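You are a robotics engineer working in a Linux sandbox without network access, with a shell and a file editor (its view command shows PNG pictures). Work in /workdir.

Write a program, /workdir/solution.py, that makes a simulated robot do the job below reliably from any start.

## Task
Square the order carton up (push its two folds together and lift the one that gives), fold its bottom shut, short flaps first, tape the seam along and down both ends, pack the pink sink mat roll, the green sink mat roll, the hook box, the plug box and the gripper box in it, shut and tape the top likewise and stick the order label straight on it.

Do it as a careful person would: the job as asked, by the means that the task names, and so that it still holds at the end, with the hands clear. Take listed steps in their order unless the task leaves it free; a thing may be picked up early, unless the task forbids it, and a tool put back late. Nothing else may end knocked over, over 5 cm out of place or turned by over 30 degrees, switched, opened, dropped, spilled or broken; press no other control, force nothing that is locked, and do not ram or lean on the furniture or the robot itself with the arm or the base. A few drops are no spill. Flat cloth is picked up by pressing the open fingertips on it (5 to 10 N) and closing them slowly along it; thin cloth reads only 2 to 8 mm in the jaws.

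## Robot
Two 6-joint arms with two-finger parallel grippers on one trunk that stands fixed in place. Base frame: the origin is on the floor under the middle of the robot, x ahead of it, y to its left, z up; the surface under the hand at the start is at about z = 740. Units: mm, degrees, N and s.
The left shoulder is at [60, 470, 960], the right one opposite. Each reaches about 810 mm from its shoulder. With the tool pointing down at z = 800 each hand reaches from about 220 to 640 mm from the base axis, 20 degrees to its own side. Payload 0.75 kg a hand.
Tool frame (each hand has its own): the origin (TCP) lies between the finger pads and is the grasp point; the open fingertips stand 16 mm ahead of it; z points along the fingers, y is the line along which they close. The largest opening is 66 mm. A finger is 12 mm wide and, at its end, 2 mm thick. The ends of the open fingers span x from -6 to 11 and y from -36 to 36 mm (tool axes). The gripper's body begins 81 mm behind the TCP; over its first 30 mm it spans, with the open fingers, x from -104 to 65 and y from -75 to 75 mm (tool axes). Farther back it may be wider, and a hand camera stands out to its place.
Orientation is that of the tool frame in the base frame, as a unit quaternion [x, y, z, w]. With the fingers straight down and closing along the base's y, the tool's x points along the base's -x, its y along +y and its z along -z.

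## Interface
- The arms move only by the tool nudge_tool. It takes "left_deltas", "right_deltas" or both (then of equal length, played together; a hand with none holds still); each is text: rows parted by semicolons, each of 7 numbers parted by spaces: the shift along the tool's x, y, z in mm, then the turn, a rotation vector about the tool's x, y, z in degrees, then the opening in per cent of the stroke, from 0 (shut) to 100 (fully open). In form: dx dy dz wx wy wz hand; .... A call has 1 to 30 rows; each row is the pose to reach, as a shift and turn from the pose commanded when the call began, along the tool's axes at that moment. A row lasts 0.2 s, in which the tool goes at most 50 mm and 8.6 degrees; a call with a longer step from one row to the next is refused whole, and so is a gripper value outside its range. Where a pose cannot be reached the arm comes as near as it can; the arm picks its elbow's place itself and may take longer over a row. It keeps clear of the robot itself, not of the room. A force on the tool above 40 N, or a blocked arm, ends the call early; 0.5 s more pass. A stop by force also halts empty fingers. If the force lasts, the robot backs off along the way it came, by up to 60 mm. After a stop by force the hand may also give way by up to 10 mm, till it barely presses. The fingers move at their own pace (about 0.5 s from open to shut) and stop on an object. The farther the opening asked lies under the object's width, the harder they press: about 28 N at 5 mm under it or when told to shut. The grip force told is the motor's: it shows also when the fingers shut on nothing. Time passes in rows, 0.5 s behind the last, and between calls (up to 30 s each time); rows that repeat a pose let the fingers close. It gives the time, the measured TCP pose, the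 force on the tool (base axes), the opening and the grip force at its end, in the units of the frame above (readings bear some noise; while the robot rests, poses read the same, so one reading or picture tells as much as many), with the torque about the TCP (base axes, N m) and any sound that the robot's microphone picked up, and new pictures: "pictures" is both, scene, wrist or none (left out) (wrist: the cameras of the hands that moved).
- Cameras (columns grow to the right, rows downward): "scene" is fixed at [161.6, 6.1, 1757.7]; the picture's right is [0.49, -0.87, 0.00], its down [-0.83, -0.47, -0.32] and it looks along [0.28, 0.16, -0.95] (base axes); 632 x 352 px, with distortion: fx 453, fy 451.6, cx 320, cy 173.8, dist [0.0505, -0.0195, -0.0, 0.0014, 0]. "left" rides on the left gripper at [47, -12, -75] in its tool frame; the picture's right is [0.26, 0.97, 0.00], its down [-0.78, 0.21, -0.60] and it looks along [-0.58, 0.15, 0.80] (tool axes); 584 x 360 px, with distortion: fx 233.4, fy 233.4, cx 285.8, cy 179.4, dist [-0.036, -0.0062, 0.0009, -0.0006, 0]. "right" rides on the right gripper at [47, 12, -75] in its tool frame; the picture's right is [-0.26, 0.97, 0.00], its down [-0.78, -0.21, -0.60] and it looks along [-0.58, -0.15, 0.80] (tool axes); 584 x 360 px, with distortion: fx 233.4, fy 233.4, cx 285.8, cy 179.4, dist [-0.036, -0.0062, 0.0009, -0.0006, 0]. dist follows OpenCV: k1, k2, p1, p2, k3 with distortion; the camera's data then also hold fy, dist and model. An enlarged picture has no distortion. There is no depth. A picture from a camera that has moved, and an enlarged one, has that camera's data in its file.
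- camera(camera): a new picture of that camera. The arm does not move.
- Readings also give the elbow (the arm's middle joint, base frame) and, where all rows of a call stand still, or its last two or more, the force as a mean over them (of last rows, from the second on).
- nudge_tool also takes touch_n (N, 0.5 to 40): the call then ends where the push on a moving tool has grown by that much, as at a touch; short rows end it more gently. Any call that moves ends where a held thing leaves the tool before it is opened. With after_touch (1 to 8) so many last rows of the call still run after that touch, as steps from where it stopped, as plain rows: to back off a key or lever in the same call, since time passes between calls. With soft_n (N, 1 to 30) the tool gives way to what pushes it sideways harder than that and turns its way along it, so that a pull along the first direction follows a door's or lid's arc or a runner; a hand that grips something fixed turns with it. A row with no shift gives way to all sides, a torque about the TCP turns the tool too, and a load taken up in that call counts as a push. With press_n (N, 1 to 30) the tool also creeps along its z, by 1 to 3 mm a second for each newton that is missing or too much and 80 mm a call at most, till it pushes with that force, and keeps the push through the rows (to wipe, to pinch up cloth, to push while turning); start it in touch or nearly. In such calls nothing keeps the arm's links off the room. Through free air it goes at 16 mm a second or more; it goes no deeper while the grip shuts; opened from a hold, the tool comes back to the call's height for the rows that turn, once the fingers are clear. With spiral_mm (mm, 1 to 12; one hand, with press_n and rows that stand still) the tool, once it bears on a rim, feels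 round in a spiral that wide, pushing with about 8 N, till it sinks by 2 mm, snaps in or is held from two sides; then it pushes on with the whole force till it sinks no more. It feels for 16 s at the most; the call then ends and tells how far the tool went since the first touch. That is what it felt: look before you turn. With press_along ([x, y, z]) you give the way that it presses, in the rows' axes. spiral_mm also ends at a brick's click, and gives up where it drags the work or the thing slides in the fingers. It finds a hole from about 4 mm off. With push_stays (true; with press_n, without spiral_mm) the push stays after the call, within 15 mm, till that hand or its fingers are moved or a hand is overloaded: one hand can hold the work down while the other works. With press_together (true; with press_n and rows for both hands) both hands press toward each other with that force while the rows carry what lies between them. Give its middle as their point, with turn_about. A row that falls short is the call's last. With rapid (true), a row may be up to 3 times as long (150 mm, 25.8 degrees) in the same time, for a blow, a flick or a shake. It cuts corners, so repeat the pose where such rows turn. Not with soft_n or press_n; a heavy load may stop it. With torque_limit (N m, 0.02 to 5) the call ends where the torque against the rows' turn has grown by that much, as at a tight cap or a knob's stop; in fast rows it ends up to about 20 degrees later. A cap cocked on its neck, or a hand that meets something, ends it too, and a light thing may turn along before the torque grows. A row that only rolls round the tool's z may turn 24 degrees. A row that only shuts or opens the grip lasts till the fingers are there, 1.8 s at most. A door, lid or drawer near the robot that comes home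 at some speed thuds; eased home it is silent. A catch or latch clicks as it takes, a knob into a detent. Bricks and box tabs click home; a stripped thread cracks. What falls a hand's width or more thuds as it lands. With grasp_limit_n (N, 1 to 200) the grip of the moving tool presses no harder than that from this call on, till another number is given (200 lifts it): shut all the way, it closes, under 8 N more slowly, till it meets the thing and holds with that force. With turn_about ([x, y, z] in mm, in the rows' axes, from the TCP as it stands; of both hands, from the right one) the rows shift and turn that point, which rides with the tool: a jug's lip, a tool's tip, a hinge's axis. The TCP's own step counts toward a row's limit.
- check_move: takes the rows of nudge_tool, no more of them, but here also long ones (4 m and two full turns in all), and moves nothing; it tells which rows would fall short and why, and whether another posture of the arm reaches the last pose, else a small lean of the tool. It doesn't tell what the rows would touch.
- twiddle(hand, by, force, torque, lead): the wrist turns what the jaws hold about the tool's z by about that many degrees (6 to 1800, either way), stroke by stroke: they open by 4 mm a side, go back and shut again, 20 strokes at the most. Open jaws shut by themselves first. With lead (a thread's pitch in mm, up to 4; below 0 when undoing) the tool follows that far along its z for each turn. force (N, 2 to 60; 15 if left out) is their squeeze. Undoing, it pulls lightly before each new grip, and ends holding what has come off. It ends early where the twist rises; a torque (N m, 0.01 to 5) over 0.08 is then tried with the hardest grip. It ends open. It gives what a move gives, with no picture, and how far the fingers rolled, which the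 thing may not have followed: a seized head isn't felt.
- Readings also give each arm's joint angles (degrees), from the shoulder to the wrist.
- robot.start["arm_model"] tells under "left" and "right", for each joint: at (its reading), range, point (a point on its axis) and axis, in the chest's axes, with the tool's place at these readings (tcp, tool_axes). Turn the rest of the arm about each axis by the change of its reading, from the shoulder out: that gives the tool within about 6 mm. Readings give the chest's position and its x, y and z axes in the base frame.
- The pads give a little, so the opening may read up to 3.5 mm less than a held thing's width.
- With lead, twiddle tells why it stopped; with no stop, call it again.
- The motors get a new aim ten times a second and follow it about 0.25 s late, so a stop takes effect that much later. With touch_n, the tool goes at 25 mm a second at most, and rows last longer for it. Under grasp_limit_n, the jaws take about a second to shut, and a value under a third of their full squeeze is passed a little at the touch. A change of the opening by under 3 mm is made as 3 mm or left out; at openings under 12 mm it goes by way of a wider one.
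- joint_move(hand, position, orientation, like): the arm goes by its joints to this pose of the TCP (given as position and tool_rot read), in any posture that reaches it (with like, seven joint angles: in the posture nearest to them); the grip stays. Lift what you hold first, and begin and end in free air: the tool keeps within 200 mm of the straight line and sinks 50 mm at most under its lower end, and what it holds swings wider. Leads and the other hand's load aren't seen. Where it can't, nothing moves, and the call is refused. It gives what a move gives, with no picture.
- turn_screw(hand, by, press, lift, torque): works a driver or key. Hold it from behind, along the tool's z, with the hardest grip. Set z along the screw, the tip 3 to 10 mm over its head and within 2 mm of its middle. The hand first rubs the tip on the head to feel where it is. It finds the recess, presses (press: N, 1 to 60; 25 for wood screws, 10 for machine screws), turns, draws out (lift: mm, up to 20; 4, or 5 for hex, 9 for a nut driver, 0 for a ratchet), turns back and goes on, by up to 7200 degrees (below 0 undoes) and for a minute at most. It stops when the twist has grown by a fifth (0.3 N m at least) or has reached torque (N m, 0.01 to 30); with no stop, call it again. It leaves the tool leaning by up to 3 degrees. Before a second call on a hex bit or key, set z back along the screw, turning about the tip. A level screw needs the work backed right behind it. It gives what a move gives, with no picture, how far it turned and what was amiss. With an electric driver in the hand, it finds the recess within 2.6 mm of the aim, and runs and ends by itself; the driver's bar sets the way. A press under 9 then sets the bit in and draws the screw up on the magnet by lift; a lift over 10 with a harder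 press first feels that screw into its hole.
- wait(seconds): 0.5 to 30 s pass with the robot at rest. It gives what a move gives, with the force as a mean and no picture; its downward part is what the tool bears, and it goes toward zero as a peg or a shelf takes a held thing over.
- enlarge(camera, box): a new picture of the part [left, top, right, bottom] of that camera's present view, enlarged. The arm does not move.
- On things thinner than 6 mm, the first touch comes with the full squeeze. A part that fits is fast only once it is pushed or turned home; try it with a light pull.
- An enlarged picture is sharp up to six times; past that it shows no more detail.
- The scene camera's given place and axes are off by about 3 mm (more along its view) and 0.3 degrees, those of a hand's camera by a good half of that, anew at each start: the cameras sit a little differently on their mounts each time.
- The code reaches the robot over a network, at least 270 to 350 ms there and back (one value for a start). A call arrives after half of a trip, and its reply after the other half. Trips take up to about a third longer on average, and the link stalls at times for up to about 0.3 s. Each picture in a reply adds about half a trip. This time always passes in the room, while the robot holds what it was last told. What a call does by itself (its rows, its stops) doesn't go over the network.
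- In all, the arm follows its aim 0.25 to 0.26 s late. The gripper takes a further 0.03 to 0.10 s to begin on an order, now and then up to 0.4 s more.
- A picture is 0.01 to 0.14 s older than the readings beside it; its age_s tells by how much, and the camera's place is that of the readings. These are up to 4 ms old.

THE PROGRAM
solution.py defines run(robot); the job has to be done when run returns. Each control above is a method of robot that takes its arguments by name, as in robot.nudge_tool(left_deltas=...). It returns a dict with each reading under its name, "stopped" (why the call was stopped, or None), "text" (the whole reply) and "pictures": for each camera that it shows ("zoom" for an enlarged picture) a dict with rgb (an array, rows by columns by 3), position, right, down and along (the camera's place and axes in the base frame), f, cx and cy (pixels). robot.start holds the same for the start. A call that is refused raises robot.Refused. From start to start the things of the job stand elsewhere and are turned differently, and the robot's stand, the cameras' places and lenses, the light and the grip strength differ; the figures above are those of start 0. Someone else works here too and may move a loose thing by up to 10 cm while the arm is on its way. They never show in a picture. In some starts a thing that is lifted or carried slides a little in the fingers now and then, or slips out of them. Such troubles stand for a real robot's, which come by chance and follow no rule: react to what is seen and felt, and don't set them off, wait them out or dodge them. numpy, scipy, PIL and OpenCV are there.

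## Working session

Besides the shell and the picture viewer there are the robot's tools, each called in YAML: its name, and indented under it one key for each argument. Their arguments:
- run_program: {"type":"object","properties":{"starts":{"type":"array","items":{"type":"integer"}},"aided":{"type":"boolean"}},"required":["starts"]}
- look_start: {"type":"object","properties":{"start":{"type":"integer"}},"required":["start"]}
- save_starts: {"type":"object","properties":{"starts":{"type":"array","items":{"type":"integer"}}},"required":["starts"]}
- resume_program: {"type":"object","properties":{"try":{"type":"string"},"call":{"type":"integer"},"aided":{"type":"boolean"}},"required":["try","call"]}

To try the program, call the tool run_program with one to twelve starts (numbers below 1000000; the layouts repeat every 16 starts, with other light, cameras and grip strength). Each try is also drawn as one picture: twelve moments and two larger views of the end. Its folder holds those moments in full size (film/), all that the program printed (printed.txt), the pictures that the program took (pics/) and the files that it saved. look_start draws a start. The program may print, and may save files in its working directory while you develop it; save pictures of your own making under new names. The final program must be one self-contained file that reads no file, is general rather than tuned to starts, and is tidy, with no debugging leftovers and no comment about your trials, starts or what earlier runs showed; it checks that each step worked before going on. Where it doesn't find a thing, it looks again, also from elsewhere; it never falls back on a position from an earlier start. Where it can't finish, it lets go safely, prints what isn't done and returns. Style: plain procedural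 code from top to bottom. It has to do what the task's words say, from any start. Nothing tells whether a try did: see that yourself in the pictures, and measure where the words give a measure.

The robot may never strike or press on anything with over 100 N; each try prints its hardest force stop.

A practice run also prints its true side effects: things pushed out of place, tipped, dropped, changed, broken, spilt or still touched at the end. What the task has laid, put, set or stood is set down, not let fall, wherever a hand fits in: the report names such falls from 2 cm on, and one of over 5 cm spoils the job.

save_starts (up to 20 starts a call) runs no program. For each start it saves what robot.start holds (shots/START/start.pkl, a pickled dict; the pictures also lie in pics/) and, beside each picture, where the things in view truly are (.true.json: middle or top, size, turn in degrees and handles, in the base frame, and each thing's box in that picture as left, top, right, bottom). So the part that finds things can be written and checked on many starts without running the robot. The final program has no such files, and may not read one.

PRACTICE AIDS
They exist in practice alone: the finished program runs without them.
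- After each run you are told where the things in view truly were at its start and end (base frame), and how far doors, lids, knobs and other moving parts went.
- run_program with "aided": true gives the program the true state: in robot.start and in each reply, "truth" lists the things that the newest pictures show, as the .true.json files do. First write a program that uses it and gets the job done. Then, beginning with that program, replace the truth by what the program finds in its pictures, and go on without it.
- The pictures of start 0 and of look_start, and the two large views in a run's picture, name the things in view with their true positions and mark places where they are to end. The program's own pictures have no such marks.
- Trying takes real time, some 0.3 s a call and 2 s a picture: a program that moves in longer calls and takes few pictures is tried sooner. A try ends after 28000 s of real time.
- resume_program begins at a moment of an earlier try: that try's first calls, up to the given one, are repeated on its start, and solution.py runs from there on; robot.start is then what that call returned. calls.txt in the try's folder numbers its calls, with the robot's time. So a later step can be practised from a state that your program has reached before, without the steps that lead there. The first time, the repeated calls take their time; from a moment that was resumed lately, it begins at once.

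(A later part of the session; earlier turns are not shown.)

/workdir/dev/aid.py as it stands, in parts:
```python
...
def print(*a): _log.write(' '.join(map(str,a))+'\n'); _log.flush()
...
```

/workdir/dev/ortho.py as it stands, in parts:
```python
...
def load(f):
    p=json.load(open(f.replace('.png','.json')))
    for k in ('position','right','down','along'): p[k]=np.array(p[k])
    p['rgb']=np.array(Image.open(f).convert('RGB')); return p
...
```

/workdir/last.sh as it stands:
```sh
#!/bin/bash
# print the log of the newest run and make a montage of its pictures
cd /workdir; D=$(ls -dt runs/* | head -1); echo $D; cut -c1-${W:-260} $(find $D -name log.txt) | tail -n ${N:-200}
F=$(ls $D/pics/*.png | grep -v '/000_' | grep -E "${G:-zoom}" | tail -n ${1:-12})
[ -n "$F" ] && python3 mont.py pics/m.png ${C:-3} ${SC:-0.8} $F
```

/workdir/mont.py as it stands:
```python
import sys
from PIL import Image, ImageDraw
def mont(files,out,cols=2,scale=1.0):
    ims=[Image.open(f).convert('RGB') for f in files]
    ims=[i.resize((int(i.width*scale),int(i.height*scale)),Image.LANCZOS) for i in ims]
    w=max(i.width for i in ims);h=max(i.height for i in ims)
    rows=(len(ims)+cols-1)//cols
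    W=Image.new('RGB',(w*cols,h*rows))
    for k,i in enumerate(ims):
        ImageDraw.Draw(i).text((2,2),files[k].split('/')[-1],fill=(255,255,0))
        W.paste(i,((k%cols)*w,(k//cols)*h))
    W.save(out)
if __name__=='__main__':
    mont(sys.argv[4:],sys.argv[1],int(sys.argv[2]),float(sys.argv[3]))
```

View /workdir/start0/pics/000_scene.png

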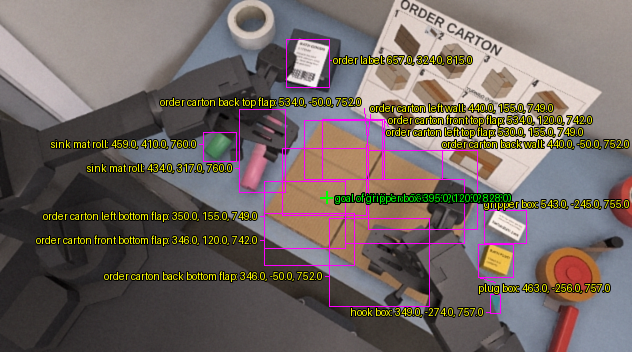

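resume_program:
  try: "038_start15"
  call: 124
  aided: true

```text
start 15: the program ran to its end; ended at 271 s after 26 calls; force stops 0; side effects: order carton back bottom is still touched; order carton front bottom is still touched; picture: runs/039_start15/film.png
truly, at the start (base frame, mm): sink mat roll middle [410.0, 310.0, 760.0], turned 0.0 degrees; order carton inside top [395.0, 120.0, 828.0], turned -90.0 degrees; sink mat roll middle [410.0, 385.0, 760.0], turned 0.0 degrees; hook box middle [345.0, -230.0, 757.0], turned 0.0 degrees; plug box middle [440.0, -230.0, 757.0], turned 0.0 degrees; gripper box middle [530.0, -230.0, 755.0], turned 0.0 degrees; order label middle [620.0, 330.0, 815.0], turned -90.0 degrees; order carton left bottom flap middle [350.0, 155.0, 749.0], turned to 0.0 degrees (shut 90.0, open 0.0); order carton back bottom flap middle [346.0, -50.0, 752.0], turned to 0.0 degrees (shut 90.0, open 0.0); order carton left wall middle [440.0, 155.0, 749.0], turned to 2.0 degrees (shut 90.0, open 0.0); order carton front bottom flap middle [346.0, 120.0, 742.0], turned to 0.0 degrees (shut 90.0, open 0.0); order carton back wall middle [440.0, -50.0, 752.0], turned to 178.0 degrees (shut 90.0, open 0.0); order carton left top flap middle [530.0, 155.0, 749.0], turned to 0.0 degrees (shut 90.0, open 0.0); order carton back top flap middle [534.0, -50.0, 752.0], turned to 0.0 degrees (shut 90.0, open 0.0); order carton front top flap middle [534.0, 120.0, 742.0], turned to 0.0 degrees (shut 90.0, open 0.0); label feeder middle [646.0, 330.0, 777.0], turned -90.0 degrees
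truly, at the end (base frame, mm): order carton middle [390.0, 61.0, 876.0], turned -178.0 degrees; sink mat roll middle [413.0, 302.0, 760.0], turned 0.0 degrees; order carton inside top [393.0, -26.0, 921.0], turned -178.0 degrees; sink mat roll middle [410.0, 385.0, 760.0], turned 0.0 degrees; hook box middle [345.0, -230.0, 757.0], turned 0.0 degrees; plug box middle [440.0, -230.0, 757.0], turned 0.0 degrees; gripper box middle [530.0, -230.0, 755.0], turned 0.0 degrees; order label middle [620.0, 330.0, 815.0], turned -90.0 degrees; order carton front bottom flap middle [392.0, 18.0, 927.0], turned to 89.5 degrees (shut 90.0, open 0.0); order carton back bottom flap middle [391.0, -70.0, 927.0], turned to 90.2 degrees (shut 90.0, open 0.0); order carton left bottom flap middle [470.0, -22.0, 923.0], turned to 89.9 degrees (shut 90.0, open 0.0); order carton right bottom flap middle [312.0, -30.0, 923.0], turned to 89.9 degrees (shut 90.0, open 0.0); order carton back wall middle [392.0, -113.0, 876.0], turned to 91.4 degrees (shut 90.0, open 0.0); order carton left wall middle [513.0, -22.0, 876.0], turned to 88.6 degrees (shut 90.0, open 0.0); order carton right wall middle [269.0, -30.0, 876.0], turned to 88.6 degrees (shut 90.0, open 0.0); order carton front top flap middle [390.0, 57.0, 783.0], turned to 5.6 degrees (shut 90.0, open 0.0)
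truly, parts that move: order carton left bottom flap turns from 90 (shut) to 0 (open) degrees: 0 at the start, 0 to 126.4 on the way, 89.9 at the end; order carton back bottom flap turns from 90 (shut) to 0 (open) degrees: 0 at the start, -51 to 90.3 on the way, 90.2 at the end; order carton left wall turns from 90 (shut) to 0 (open) degrees: 2 at the start, 2 to 95.3 on the way, 88.6 at the end; order carton front bottom flap turns from 90 (shut) to 0 (open) degrees: 0 at the start, -51.7 to 90.3 on the way, 89.5 at the end; order carton back wall turns from 90 (shut) to 0 (open) degrees: 178 at the start, 84.7 to 178 on the way, 91.4 at the end; order carton left top flap turns from 90 (shut) to 0 (open) degrees: 0 at the start, -0.2 to 0 on the way, -0.2 at the end; order carton back top flap turns from 90 (shut) to 0 (open) degrees: 0 at the start, -0.1 to 1.5 on the way, 1.5 at the end; order carton front top flap turns from 90 (shut) to 0 (open) degrees: 0 at the start, 0 to 5.6 on the way, 5.6 at the end
```

```bash
cd /workdir && N=24 ./last.sh 6
```

```text
runs/039_start15
at t=232 |l p[405,45,919] m[3,1,0] u[-1,0,-2] F[-3,5,1] w66 |r p[301,-146,968] m[1,0,2] u[0,0,0] F[-1,-4,1] w66 || BB=-51 FB=-50 LB=105 RB=96 sh=92 l[522,-18,876] r[278,-14,876] in[398,-16,921],179
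pinch t=234 |l p[405,44,919] m[3,1,0] u[-1,0,-2] F[-3,3,2] w66 |r p[300,-134,978] m[1,-1,0] u[0,0,0] F[0,-5,1] w2 || BB=-32 FB=-50 LB=105 RB=95 sh=92 l[521,-20,876] r[277,-16,876] in[397,-18,921],179
r0 t=236 |l p[405,45,919] m[4,1,0] u[-1,0,-2] F[-1,2,2] w66 |r p[300,-101,988] m[1,-1,1] u[-1,1,-1] F[-1,-4,-1] w2 || FB=-50 LB=105 RB=95 sh=92 l[521,-20,877] r[277,-16,877] in[396,-18,922],179
r36 t=239 |l p[405,45,919] m[4,1,0] u[-1,0,-2] F[-1,3,2] w66 |r p[300,-66,976] m[1,-1,1] u[-2,1,-2] F[0,-7,0] w2 || BB=35 FB=-50 LB=105 RB=94 sh=91 r[276,-16,877] l[520,-20,877] in[396,-18,922],179
r55 t=240 |l p[405,45,919] m[4,1,0] u[-1,0,-2] F[-2,3,4] w66 |r p[299,-51,962] m[1,0,1] u[-3,1,-3] F[0,-8,1] w2 || BB=54 FB=-50 LB=105 RB=94 sh=91 r[276,-15,878] l[520,-20,878] in[396,-17,922],179
l-50 t=249 |l p[418,117,969] m[0,0,1] u[0,0,0] F[-3,3,0] w66 |r p[298,-49,964] m[-1,3,2] u[-3,1,-3] F[0,-4,2] w2 || BB=54 FB=-52 LB=88 RB=87 sh=91 r[275,-14,878] l[519,-18,879] in[396,-15,923],179
l-20 t=252 |l p[413,76,1009] m[3,5,-5] u[-3,-5,5] F[-4,6,-3] w66 |r p[298,-49,964] m[-1,2,3] u[-3,1,-3] F[0,-2,1] w3 || BB=54 FB=-21 LB=88 RB=87 sh=91 r[278,-13,878] l[522,-23,885] in[397,-17,926],178
l10 t=254 |l p[413,40,1020] m[3,1,3] u[-6,-7,2] F[-3,8,-2] w66 |r p[298,-50,963] m[-1,1,2] u[-3,1,-3] F[-2,-3,1] w2 || BB=54 FB=16 LB=88 RB=87 sh=91 r[278,-14,878] l[522,-27,883] in[398,-20,925],177
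l45 t=256 |l p[415,7,1004] m[5,3,3] u[-11,-9,-2] F[-3,10,0] w66 |r p[298,-51,962] m[-1,0,1] u[-3,1,-3] F[-1,-8,0] w2 || BB=54 FB=45 LB=88 RB=87 sh=90 r[278,-14,878] l[521,-34,878] in[398,-23,922],175
65 t=259 |l p[412,-18,976] m[1,-2,9] u[-12,-7,-10] F[-3,9,3] w66 |r p[297,-46,951] m[-1,0,-1] u[-1,1,-2] F[0,-10,0] w3 || BB=65 FB=59 LB=88 RB=88 sh=90 r[277,-14,877] l[520,-34,877] in[398,-23,921],175
off t=263 |l p[407,-21,976] m[-3,-5,9] u[-12,-7,-10] F[-2,9,2] w66 |r p[255,-44,956] m[-2,2,-4] u[0,0,0] F[1,7,-2] w17 || BB=59 FB=59 LB=88 RB=88 sh=90 r[272,-14,876] l[515,-39,876] in[393,-26,921],174
down t=267 |l p[403,-25,961] m[-2,-7,18] u[-10,0,-28] F[3,-4,12] w66 |r p[255,-195,1019] m[-1,0,-1] u[0,0,0] F[1,4,-1] w17 || BB=70 FB=72 LB=89 RB=89 sh=89 l[513,-27,876] r[270,-36,876] in[393,-31,921],-178
down t=268 |l p[402,-23,942] m[-2,-5,-1] u[-7,5,-28] F[0,-2,17] w65 |r p[255,-195,1019] m[-1,0,-1] u[0,0,0] F[1,3,0] w17 || BB=90 FB=90 LB=90 RB=90 sh=89 l[513,-27,876] r[270,-35,876] in[393,-31,921],-178
down t=269 |l p[402,-18,942] m[-3,0,0] u[-4,6,-27] F[5,-8,11] w66 |r p[256,-195,1019] m[-1,0,-1] u[0,0,0] F[1,4,-1] w17 || BB=90 FB=90 FT=6 LB=90 RB=90 sh=89 l[513,-22,876] r[269,-30,876] in[393,-26,921],-178
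```

View /workdir/pics/m.png

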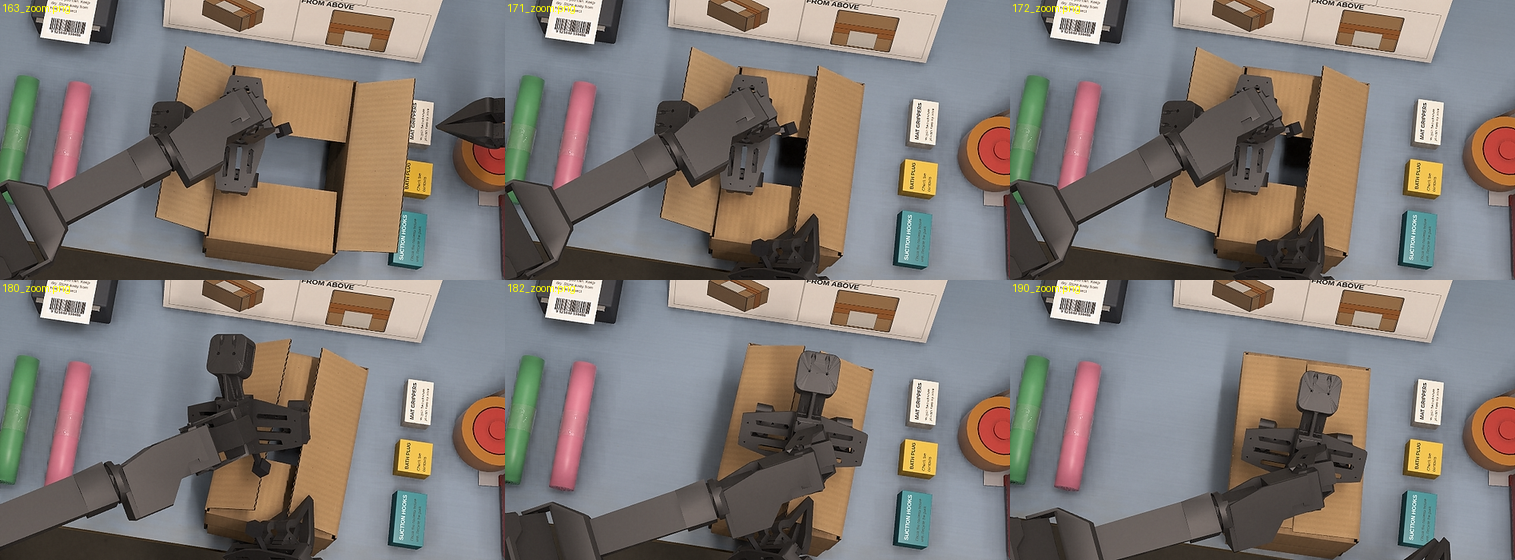

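```bash
cd /workdir
ls runs | tr '\n' ' '; ls pics | tr '\n' ' '; ls runs/012*/pics | tr '\n' ' '; python3 - <<'E'
import json
d=json.load(open('/workdir/shots/15/pics/000_scene.true.json'))
for t in (d if isinstance(d,list) else d.get('things',d)):
    if 'gun' in t['name'] or 'tape' in t['name'] or 'label' in t['name']: print(t)
E
```

```text
002_start1 003_start15 004_start15 005_start15 006_start15 007_start15 008_start15 009_start15 010_start15 011_start15 012_start15 013_start15 014_start15 015_start15 016_start15 017_start15 018_start15 019_start15 020_start15 021_start15 022_start15 023_start15 024_start15 025_start15 026_start15 027_start15 028_start15 029_start15 030_start15 031_start15 032_start0 032_start15 032_start3 033_start15 034_start15 035_start15 036_start15 037_start15 038_start15 039_start15 all0.png all1.png m.png o.png o5.png o7.png 000_left.json 000_left.png 000_right.json 000_right.png 000_scene.json 000_scene.png 014_scene.json 014_scene.png 015_zoom.json 015_zoom.png 019_zoom.json 019_zoom.png 020_left.json 020_left.png 028_zoom.json 028_zoom.png 035_zoom.json 035_zoom.png {'name': 'order label', 'centre': [620.0, 330.0, 815.0], 'size': [76.0, 114.0, 0.0], 'yaw': -90.0, 'tilt': 0, 'foot_top_z': [814.0, 816.0], 'box': [244, 81, 277, 120]}
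{'name': 'label feeder', 'centre': [646.0, 330.0, 777.0], 'size': [120.0, 118.0, 75.0], 'yaw': -90.0, 'tilt': 0, 'foot_top_z': [740.0, 815.0], 'box': [239, 72, 287, 119]}
```

```bash
cd /workdir && python3 - <<'E'
import json,glob
for s in range(16):
  for f in glob.glob(f'shots/{s}/pics/*.true.json'):
    d=json.load(open(f))
    for t in d:
      if 'gun' in t['name'] or 'dispens' in t['name']: print(s,f[-20:],t)
E
grep -l . runs/012*/log.txt runs/012*/*/log.txt 2>/dev/null | head -1 | xargs cat | cut -c1-260; ls runs/003*/pics runs/004*/pics runs/005*/pics runs/011*/pics; sed -n '/def gunlog/,/^def /p' dev/lib.py; python3 mont.py pics/m.png 2 1.3 runs/012*/pics/015_zoom.png runs/012*/pics/019_zoom.png runs/012*/pics/028_zoom.png runs/012*/pics/020_left.png
```

```text
at t=7.9 | r p=[410, -378, 765] e=[-2, 1, -2] F=[1, 0, 1] w=53.0 || bawa=178 frbo=0 frto=0 lebo=0 leto=0 lewa=2 in=[395, 120, 828],-90.0
     rot err [0.2, 0.2, -0.2] T [-0.02, 0.1, 0.03] {'centre': [458.0, -358.0, 769.0], 'yaw': 5.0, 'tilt': 0, 'handles': [[367.0, -383.0, 769.0]]} handle in tool [42.7, -0.7, -4.0] centre [-50.1, 16.0, -4.5]
grip t=9.4 | r p=[408, -379, 764] e=[-3, 0, -3] F=[-1, 0, 4] w=21.8 || bawa=178 frbo=0 frto=0 lebo=0 leto=0 lewa=2 in=[395, 120, 828],-90.0
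     rot err [-0.0, 0.7, -0.2] T [-0.3, -0.19, -0.1] {'centre': [458.0, -358.0, 769.0], 'yaw': 5.0, 'tilt': 0, 'handles': [[367.0, -384.0, 769.0]]} handle in tool [41.2, -1.1, -4.8] centre [-51.7, 16.6, -5.9]
a8 t=10.8 | r p=[397, -380, 771] e=[-10, 0, -14] F=[1, 0, -6] w=21.8 || bawa=178 frbo=0 frto=0 lebo=0 leto=0 lewa=2 in=[395, 120, 828],-90.0
     rot err [0.6, 2.3, 0.1] T [-0.17, -0.03, -0.01] {'centre': [447.0, -359.0, 777.0], 'yaw': 5.0, 'tilt': 5, 'handles': [[355.0, -385.0, 777.0]]} handle in tool [42.7, -0.6, -2.5] centre [-50.9, 17.8, -8.6]
a20 t=12.7 | r p=[398, -384, 804] e=[-12, 0, -16] F=[0, 2, -8] w=21.8 || bawa=178 frbo=0 frto=0 lebo=0 leto=0 lewa=2 in=[395, 120, 828],-90.0
     rot err [0.4, 2.8, 0.7] T [-0.23, 0.18, -0.08] {'centre': [449.0, -362.0, 805.0], 'yaw': 7.0, 'tilt': 19, 'handles': [[359.0, -389.0, 814.0]]} handle in tool [40.9, 0.5, -4.3] centre [-51.8, 18.0, -4.1]
a35 t=14.5 | r p=[404, -395, 838] e=[-7, 0, -8] F=[-4, 2, -1] w=21.8 || frbo=0 frto=0 lebo=0 leto=0 lewa=2 in=[395, 120, 828],-90.0
     rot err [0.7, 1.3, 0.7] T [-0.26, 0.12, -0.05] {'centre': [455.0, -370.0, 834.0], 'yaw': 12.0, 'tilt': 35, 'handles': [[368.0, -404.0, 854.0]]} handle in tool [39.7, 1.1, -8.7] centre [-53.6, 18.4, 1.5]
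a50 t=16.3 | r p=[404, -410, 851] e=[-4, 0, -6] F=[-3, 0, -1] w=21.8 || frbo=0 frto=0 lebo=0 leto=0 lewa=2 in=[395, 120, 828],-90.0
     rot err [0.4, 0.4, 0.5] T [-0.15, -0.27, -0.12] {'centre': [455.0, -385.0, 847.0], 'yaw': 17.0, 'tilt': 51, 'handles': [[370.0, -423.0, 869.0]]} handle in tool [40.1, 1.1, -7.2] centre [-53.6, 18.3, 0.7]
a62 t=18.1 | r p=[404, -425, 859] e=[-4, 1, -6] F=[-5, 2, 1] w=21.8 || frbo=0 frto=0 lebo=0 leto=0 lewa=2 in=[395, 120, 828],-90.0
     rot err [0.1, 0.5, 0.4] T [-0.13, -0.25, -0.09] {'centre': [454.0, -399.0, 855.0], 'yaw': 21.0, 'tilt': 63, 'handles': [[372.0, -440.0, 878.0]]} handle in tool [39.7, 1.8, -6.2] centre [-53.0, 19.4, -0.6]
up t=27.7 | r p=[550, -59, 965] e=[-3, -3, -23] F=[-7, -3, -2] w=21.8 || bato=0 bawa=178 frbo=0 frto=0 lebo=0 lewa=2 in=[395, 120, 828],-90.0
     rot err [0.3, -2.0, 1.8] T [-0.06, 0.03, 0.09] {'centre': [565.0, -61.0, 910.0], 'yaw': 170.0, 'tilt': 90, 'handles': [[551.0, -62.0, 1004.0]]} handle in tool [38.6, 0.1, -4.5] centre [-54.8, 17.0, -0.3]
z780 t=35.8 | r p=[523, -58, 963] e=[3, -2, -8] F=[5, 1, 4] w=21.8 || babo=0 bawa=178 frbo=0 frto=0 lebo=0 leto=0 lewa=2 in=[402, 113, 828],-90.0
     rot err [-0.1, -0.1, 1.9] T [-0.11, 0.38, -0.03] {'centre': [546.0, -61.0, 912.0], 'yaw': 0.0, 'tilt': 90, 'handles': [[517.0, -61.0, 1002.0]]} handle in tool [39.5, -0.3, -3.4] centre [-53.6, 15.7, -3.3]
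z765 t=37.4 | r p=[522, -57, 963] e=[2, -1, 7] F=[1, 0, 10] w=21.8 || babo=0 bawa=178 frbo=0 frto=0 lebo=0 leto=0 lewa=2 in=[402, 113, 828],-90.0
     rot err [-0.5, 0.9, 0.6] T [-0.15, 0.5, -0.01] {'centre': [546.0, -61.0, 912.0], 'yaw': 0.0, 'tilt': 90, 'handles': [[515.0, -61.0, 1002.0]]} handle in tool [40.1, -0.8, -3.4] centre [-53.7, 15.2, -4.8]
z750 t=39.0 | r p=[523, -57, 962] e=[3, -1, 21] F=[-2, -1, 18] w=21.8 || babo=0 bawa=178 frbo=0 frto=0 lebo=0 leto=0 lewa=2 in=[402, 113, 828],-90.0
     rot err [-0.9, 2.5, 0.4] T [-0.09, 0.6, -0.03] {'centre': [546.0, -61.0, 912.0], 'yaw': -2.0, 'tilt': 90, 'handles': [[516.0, -60.0, 1002.0]]} handle in tool [40.7, -0.1, -1.7] centre [-52.9, 14.5, -6.4]
x500 t=42.8 | r p=[472, -56, 956] e=[5, 0, 18] F=[1, 1, 13] w=21.8 || babo=0 bawa=178 frbo=0 frto=0 lebo=0 leto=0 lewa=2 in=[402, 112, 828],-90.0
     rot err [-1.2, 2.0, -1.7] T [0.06, -0.45, -0.08] {'centre': [506.0, -61.0, 915.0], 'yaw': -2.0, 'tilt': 90, 'handles': [[454.0, -59.0, 995.0]]} handle in tool [42.5, -1.9, -2.0] centre [-50.9, 16.9, -6.8]
x480 t=44.6 | r p=[453, -56, 950] e=[6, 0, 12] F=[4, 3, 10] w=23.0 || babo=0 bawa=178 frbo=0 frto=0 lebo=0 leto=0 lewa=2 in=[402, 112, 828],-90.0
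     rot err [-0.7, 1.5, -2.0] T [0.11, -0.74, 0.07] {'centre': [491.0, -61.0, 914.0], 'yaw': -1.0, 'tilt': 90, 'handles': [[431.0, -60.0, 988.0]]} handle in tool [43.3, -5.9, -2.5] centre [-47.8, 22.0, -5.5]
x440 t=47.2 | r p=[416, -59, 944] e=[10, -3, 6] F=[5, 2, 8] w=24.2 || babo=0 bawa=178 frbo=0 frto=0 lebo=0 leto=0 lewa=2 in=[402, 112, 828],-90.0
     rot err [-1.0, 0.6, -2.0] T [-0.01, -0.96, -0.01] {'centre': [457.0, -64.0, 911.0], 'yaw': -2.0, 'tilt': 90, 'handles': [[392.0, -62.0, 980.0]]} handle in tool [42.9, -8.9, -2.9] centre [-45.4, 25.5, -5.2]
x400 t=49.8 | r p=[376, -58, 944] e=[9, -2, 6] F=[5, 2, 7] w=24.2 || babo=0 bawa=178 frbo=0 frto=0 lebo=0 leto=0 lewa=2 in=[402, 112, 828],-90.0
     rot err [-1.0, 0.7, -1.9] T [-0.01, -0.92, 0.02] {'centre': [417.0, -63.0, 911.0], 'yaw': -2.0, 'tilt': 90, 'handles': [[351.0, -62.0, 980.0]]} handle in tool [43.1, -9.4, -3.6] centre [-45.5, 26.2, -5.0]
runs/003_start15/pics:
000_left.json
000_left.png
000_right.json
000_right.png
000_scene.json
000_scene.png
003_scene.json
003_scene.png
004_zoom.json
004_zoom.png
005_zoom.json
005_zoom.png
006_zoom.json
006_zoom.png
007_zoom.json
007_zoom.png
008_zoom.json
008_zoom.png
009_zoom.json
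009_zoom.png
010_zoom.json
010_zoom.png
011_zoom.json
011_zoom.png
012_zoom.json
012_zoom.png

runs/004_start15/pics:
000_left.json
000_left.png
000_right.json
000_right.png
000_scene.json
000_scene.png
003_right.json
003_right.png
004_zoom.json
004_zoom.png
005_zoom.json
005_zoom.png
008_right.json
008_right.png
009_zoom.json
009_zoom.png
010_zoom.json
010_zoom.png
012_right.json
012_right.png
013_zoom.json
013_zoom.png
016_right.json
016_right.png
017_zoom.json
017_zoom.png
018_zoom.json
018_zoom.png
019_right.json
019_right.png
023_left.json
023_left.png
024_zoom.json
024_zoom.png
026_left.json
026_left.png
027_zoom.json
027_zoom.png

runs/005_start15/pics:
000_left.json
000_left.png
000_right.json
000_right.png
000_scene.json
000_scene.png
005_zoom.json
005_zoom.png
007_zoom.json
007_zoom.png
011_zoom.json
011_zoom.png
013_zoom.json
013_zoom.png

runs/011_start15/pics:
000_left.json
000_left.png
000_right.json
000_right.png
000_scene.json
000_scene.png
009_scene.json
009_scene.png
010_zoom.json
010_zoom.png
012_zoom.json
012_zoom.png
015_zoom.json
015_zoom.png
018_zoom.json
018_zoom.png
019_left.json
019_left.png
def gunlog(tag):
    t=truth().get('red tape gun'); p,R=pose('right')
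    log(tag,['right'])
    print('     rot err',f1(rotvec(S['cmd']['right'][1].T@R)),'T',S['last']['right_wrist_torque'],{k:v for k,v in (t or {}).items() if k not in('name','box','size','foot_top_z')}, 'handle in tool',f1(R.T@(A(t['handles'][0])-p)) if t else '', 'centre',f1(R.T@(A(t['centre'])-p)) if t else '')
def hcam(h):Traceback (most recent call last):
  File "<stdin>", line 6, in <module>
TypeError: string indices must be integers, not 'str'
```

View /workdir/pics/m.png

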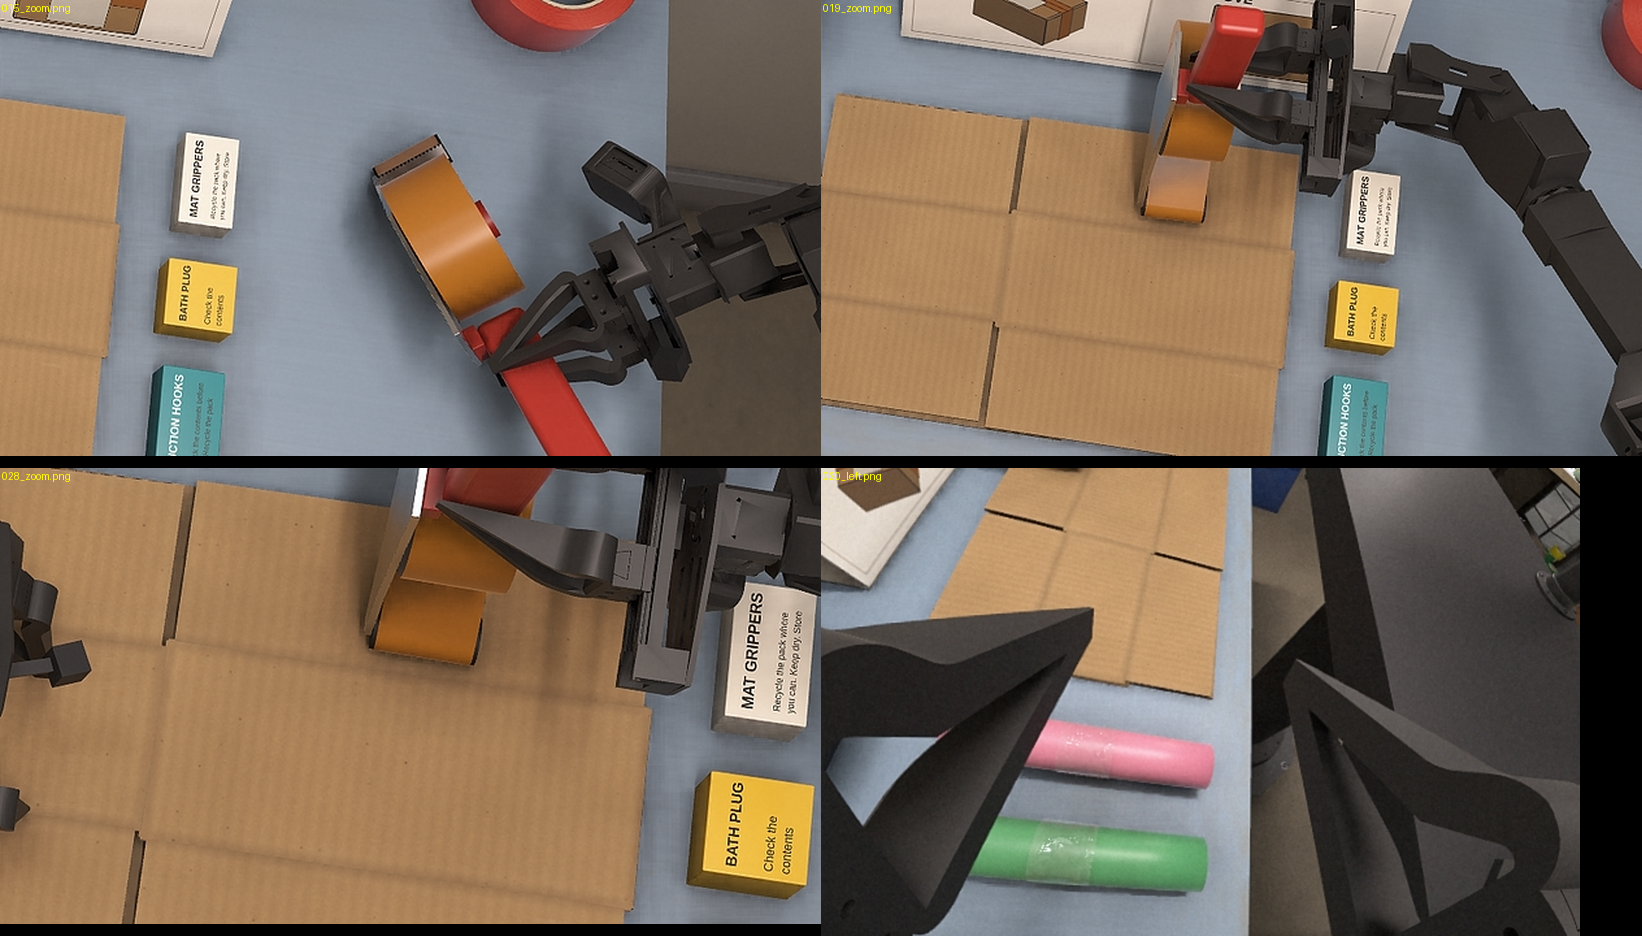

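```bash
cd /workdir && python3 mont.py pics/m.png 3 0.9 runs/004*/pics/004_zoom.png runs/004*/pics/005_zoom.png runs/004*/pics/009_zoom.png runs/004*/pics/010_zoom.png runs/004*/pics/013_zoom.png runs/004*/pics/017_zoom.png runs/004*/pics/018_zoom.png runs/003*/pics/005_zoom.png runs/003*/pics/006_zoom.png
```

```text
(no output)
```

View /workdir/pics/m.png

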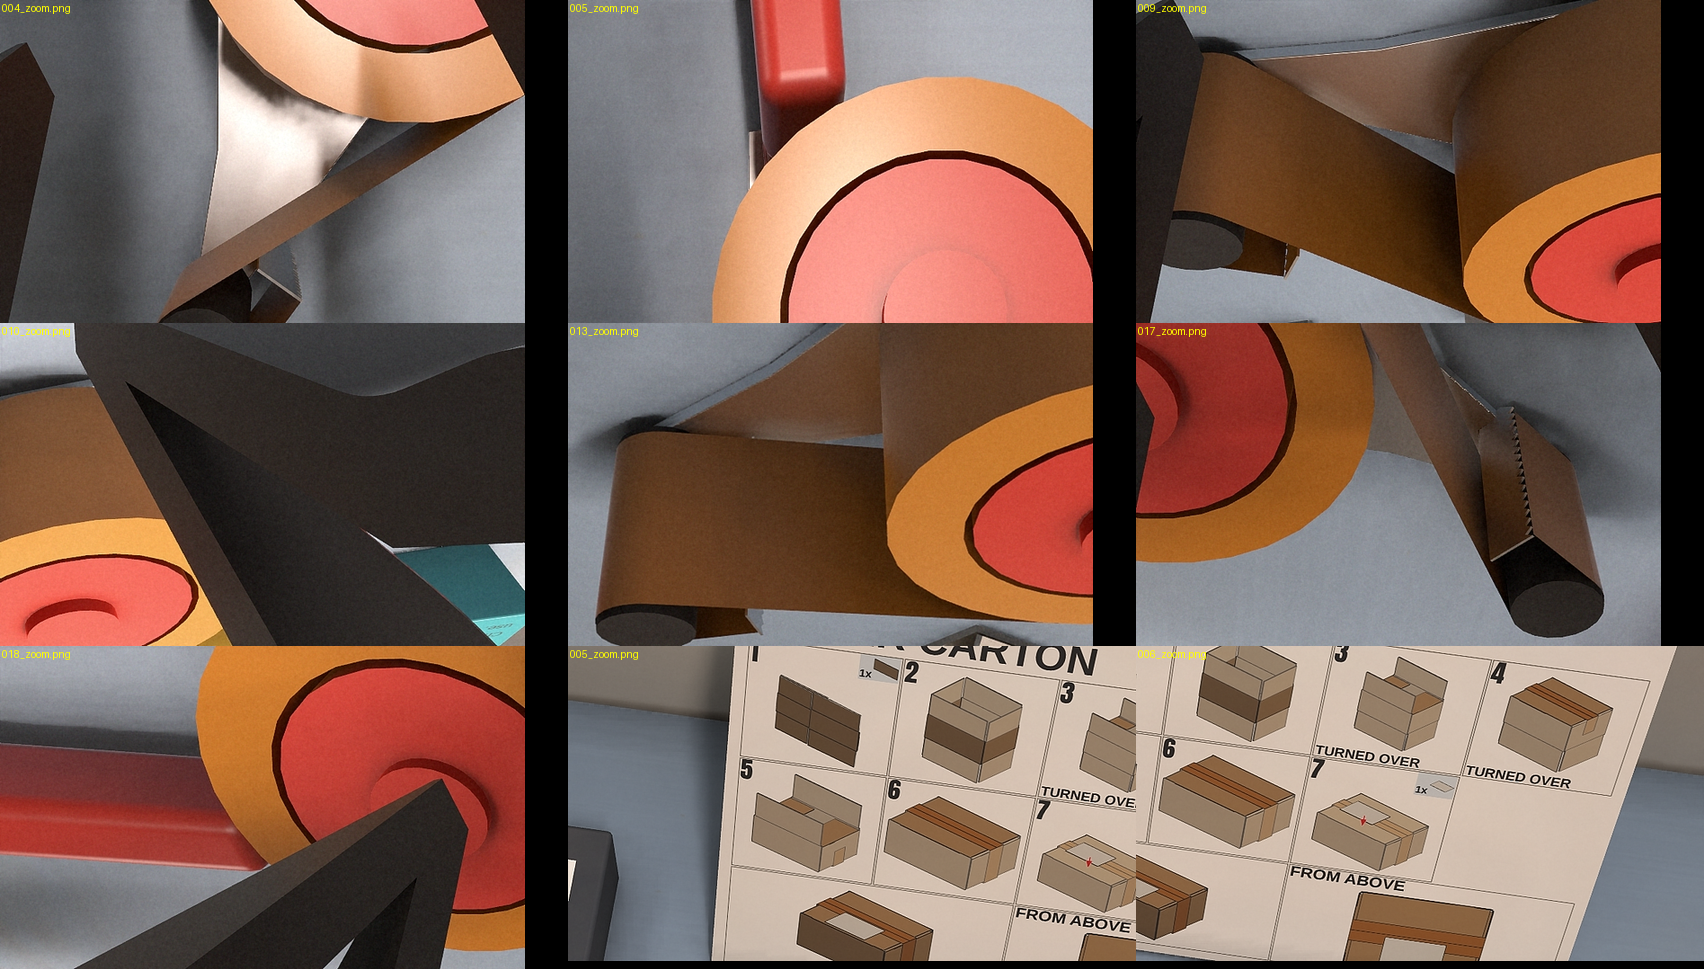

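```bash
cd /workdir && python3 mont.py pics/m.png 2 1.5 runs/012*/pics/035_zoom.png $(ls runs/012*/film/*.png | tail -3); ls runs/012*/ runs/012*/film; cat runs/012*/printed.txt | tail -5
```

```text
runs/012_start15/:
calls.txt
ck_g.pkl
ck_h.pkl
film
film.png
log.txt
pics
printed.txt
solution.py

runs/012_start15/film:
00_0s.png
01_6s.png
02_13s.png
03_18s.png
04_18s.png
05_26s.png
06_26s.png
07_33s.png
08_39s.png
09_45s.png
10_50s.png
11_52s.png
```

View /workdir/pics/m.png

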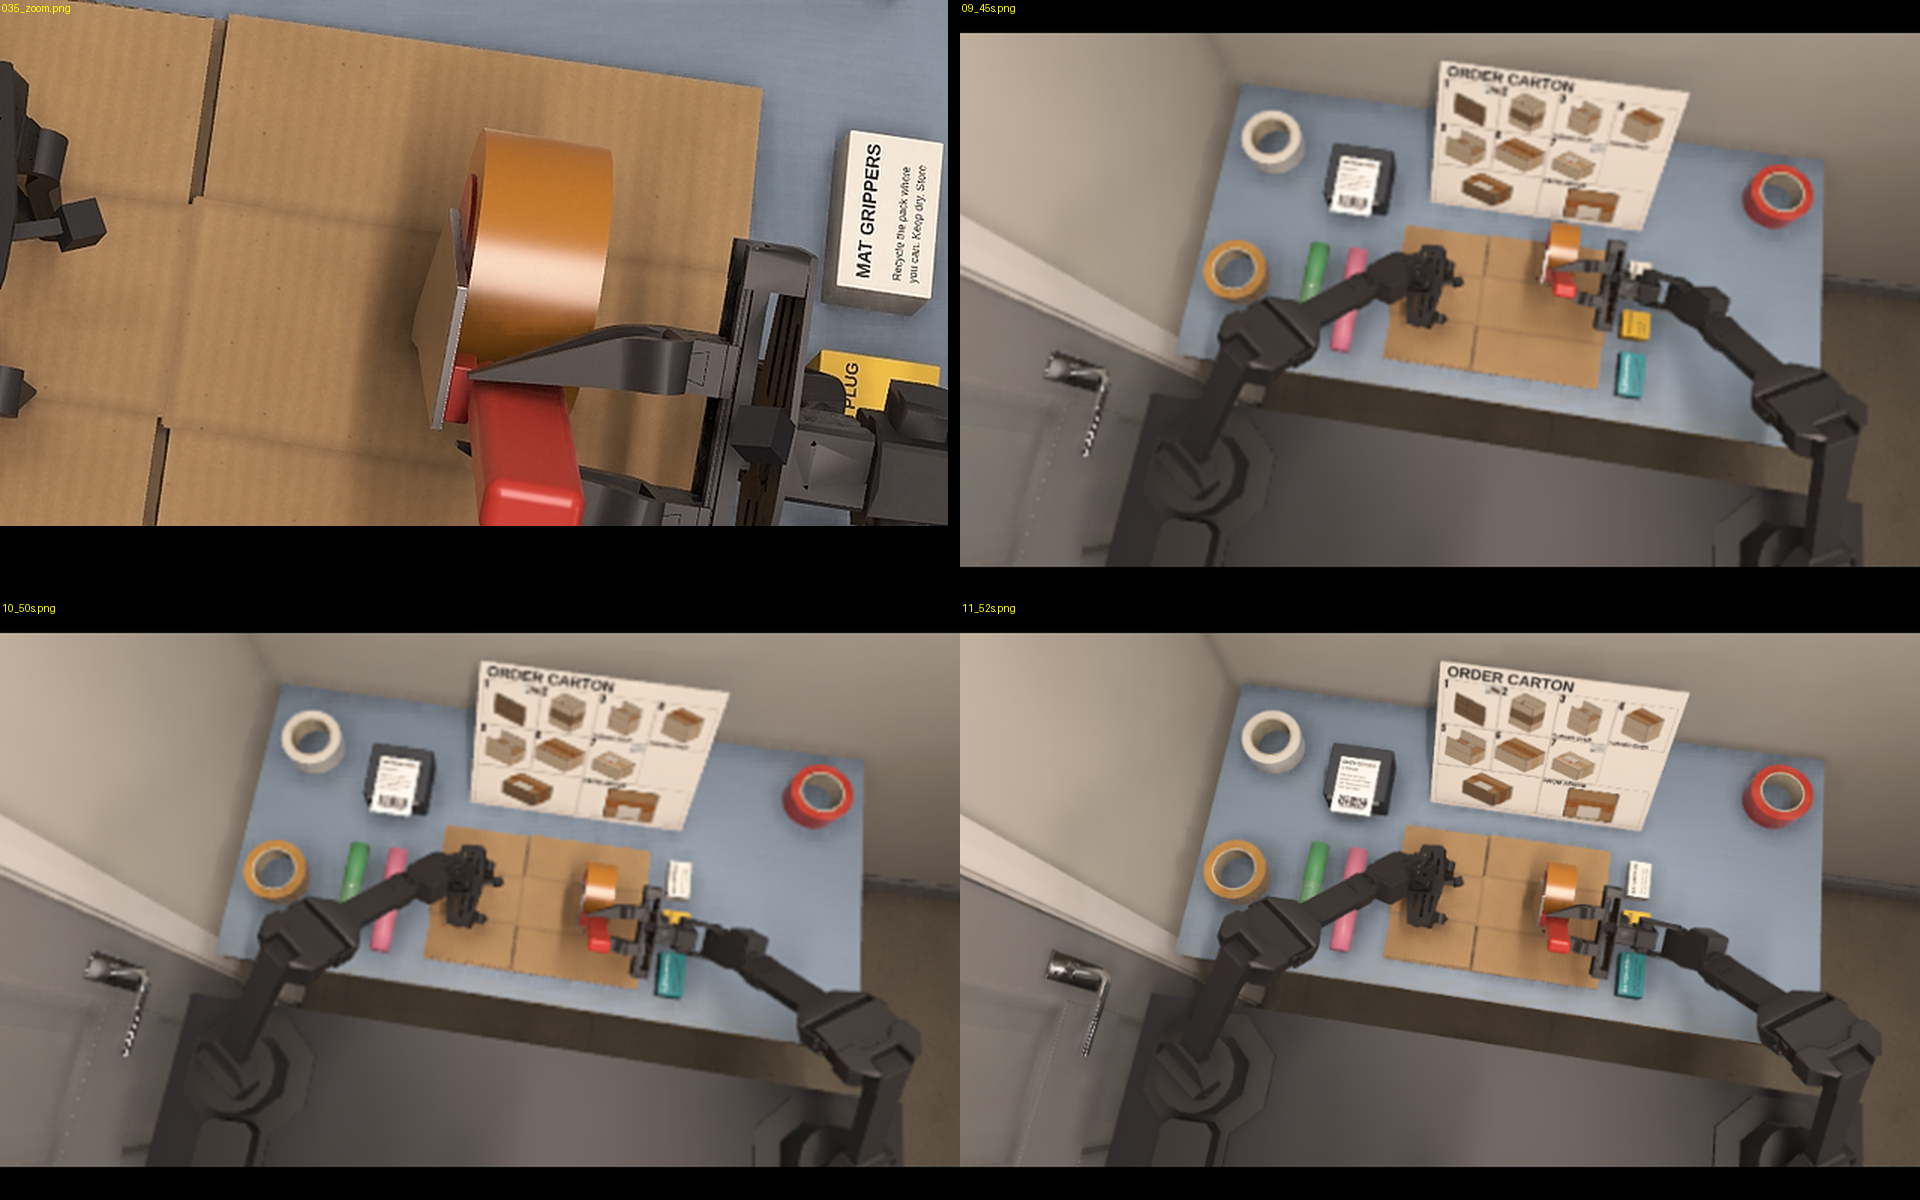

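```bash
cd /workdir && cat dev/e3.py | head -30; ls runs/013*/pics runs/014*/pics | grep png; cut -c1-200 runs/013*/log.txt | head -20;  python3 mont.py pics/m.png 3 0.9 $(ls runs/013*/pics/*.png | grep -v /000_ | head -6)
```

```text
F=np.diag([-1,1,-1])
def gun(P,lean):
    G=turn(Y,-lean)@np.column_stack([-Z,X,-Y]); return A(P)+G@A(-188,33,-4),G@F
def run(robot):
    resume(robot)
    look=lambda P=(450,-60,790): hzoom('left',P,90)
    look()
    for x,z,l in ((360,765,30),(360,790,30),(360,800,0),(370,800,-20),(380,800,-40)):
        move(step=5,deg=3,right=[gun([x,-60,z],l)],hold=1); gunlog(f'{x},{z},{l}'); print(S['last']['text'].split('\n')[-1]); look()
    hcam('left')
046_left.png
078_zoom.png
082_zoom.png
086_zoom.png
097_zoom.png
108_zoom.png
118_zoom.png
124_zoom.png
666 is not a number from 0 to 584
360,765,30 t=55.8 | r p=[297, -58, 932] e=[2, -2, -12] F=[4, 1, -4] w=24.2 || babo=0 bato=0 bawa=178 frbo=0 frto=0 lebo=0 leto=0 lewa=2 in=[403, 112, 828],-90.0
     rot err [0.4, -1.3, 0.8] T [0.09, -0.18, 0.11] {'centre': [342.0, -65.0, 906.0], 'yaw': -4.0, 'tilt': 88, 'handles': [[268.0, -61.0, 966.0]]} handle in tool [43.3, -8.9, -3.9] centre [-45.2, 26.5
chest axes: [[1.0, 0.0, 0.0005], [0.0, 1.0, -0.0001], [-0.0005, 0.0001, 1.0]]
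661 is not a number from 0 to 584
360,790,30 t=58.2 | r p=[296, -58, 951] e=[2, -2, -19] F=[3, 3, -7] w=21.8 || babo=0 bato=0 bawa=178 frbo=0 frto=0 lebo=0 leto=0 lewa=2 in=[403, 112, 828],-90.0
     rot err [0.8, -2.0, 1.6] T [0.2, 0.08, 0.01] {'centre': [335.0, -63.0, 913.0], 'yaw': 0.0, 'tilt': 90, 'handles': [[275.0, -63.0, 987.0]]} handle in tool [41.8, -1.4, -6.2] centre [-51.8, 16.1, -
chest axes: [[1.0, 0.0, 0.0005], [0.0, 1.0, 0.0], [-0.0005, 0.0, 1.0]]
661 is not a number from 0 to 584
360,800,0 t=63.8 | r p=[386, -56, 971] e=[-7, 0, -17] F=[-5, -2, -3] w=21.8 || babo=0 bato=0 bawa=178 frbo=0 frto=0 lebo=0 leto=0 lewa=2 in=[403, 111, 828],-90.0
     rot err [0.2, -1.7, 1.5] T [0.02, 0.05, -0.06] {'centre': [401.0, -60.0, 918.0], 'yaw': -172.0, 'tilt': 90, 'handles': [[386.0, -60.0, 1012.0]]} handle in tool [41.1, -1.5, -4.8] centre [-52.4, 1
chest axes: [[1.0, 0.0, 0.0004], [0.0, 1.0, 0.0], [-0.0004, 0.0, 1.0]]
655 is not a number from 0 to 584
370,800,-20 t=68.4 | r p=[459, -56, 947] e=[-6, 0, -19] F=[-7, -2, -1] w=21.8 || babo=0 bato=0 bawa=178 frbo=0 frto=0 lebo=0 leto=0 lewa=2 in=[403, 111, 828],-90.0
     rot err [-0.5, -1.7, 1.2] T [0.01, -0.06, -0.13] {'centre': [455.0, -60.0, 891.0], 'yaw': -179.0, 'tilt': 89, 'handles': [[473.0, -59.0, 985.0]]} handle in tool [40.6, -1.0, -4.3] centre [-53.6, 
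chest axes: [[1.0, 0.0, 0.0004], [0.0, 1.0, 0.0], [-0.0004, 0.0, 1.0]]
653 is not a number from 0 to 584
380,800,-40 t=72.9 | r p=[519, -55, 903] e=[-7, 1, -20] F=[-7, -2, -1] w=21.8 || babo=0 bato=0 bawa=178 frbo=0 frto=0 lebo=0 leto=0 lewa=2 in=[403, 111, 828],-90.0
     rot err [-1.0, -1.6, 1.1] T [0.05, -0.16, -0.13] {'centre': [497.0, -59.0, 852.0], 'yaw': -179.0, 'tilt': 89, 'handles': [[545.0, -58.0, 934.0]]} handle in tool [40.4, -0.9, -4.3] centre [-53.0, 
chest axes: [[1.0, 0.0, 0.0004], [0.0, 1.0, 0.0], [-0.0004, 0.0, 1.0]]
```

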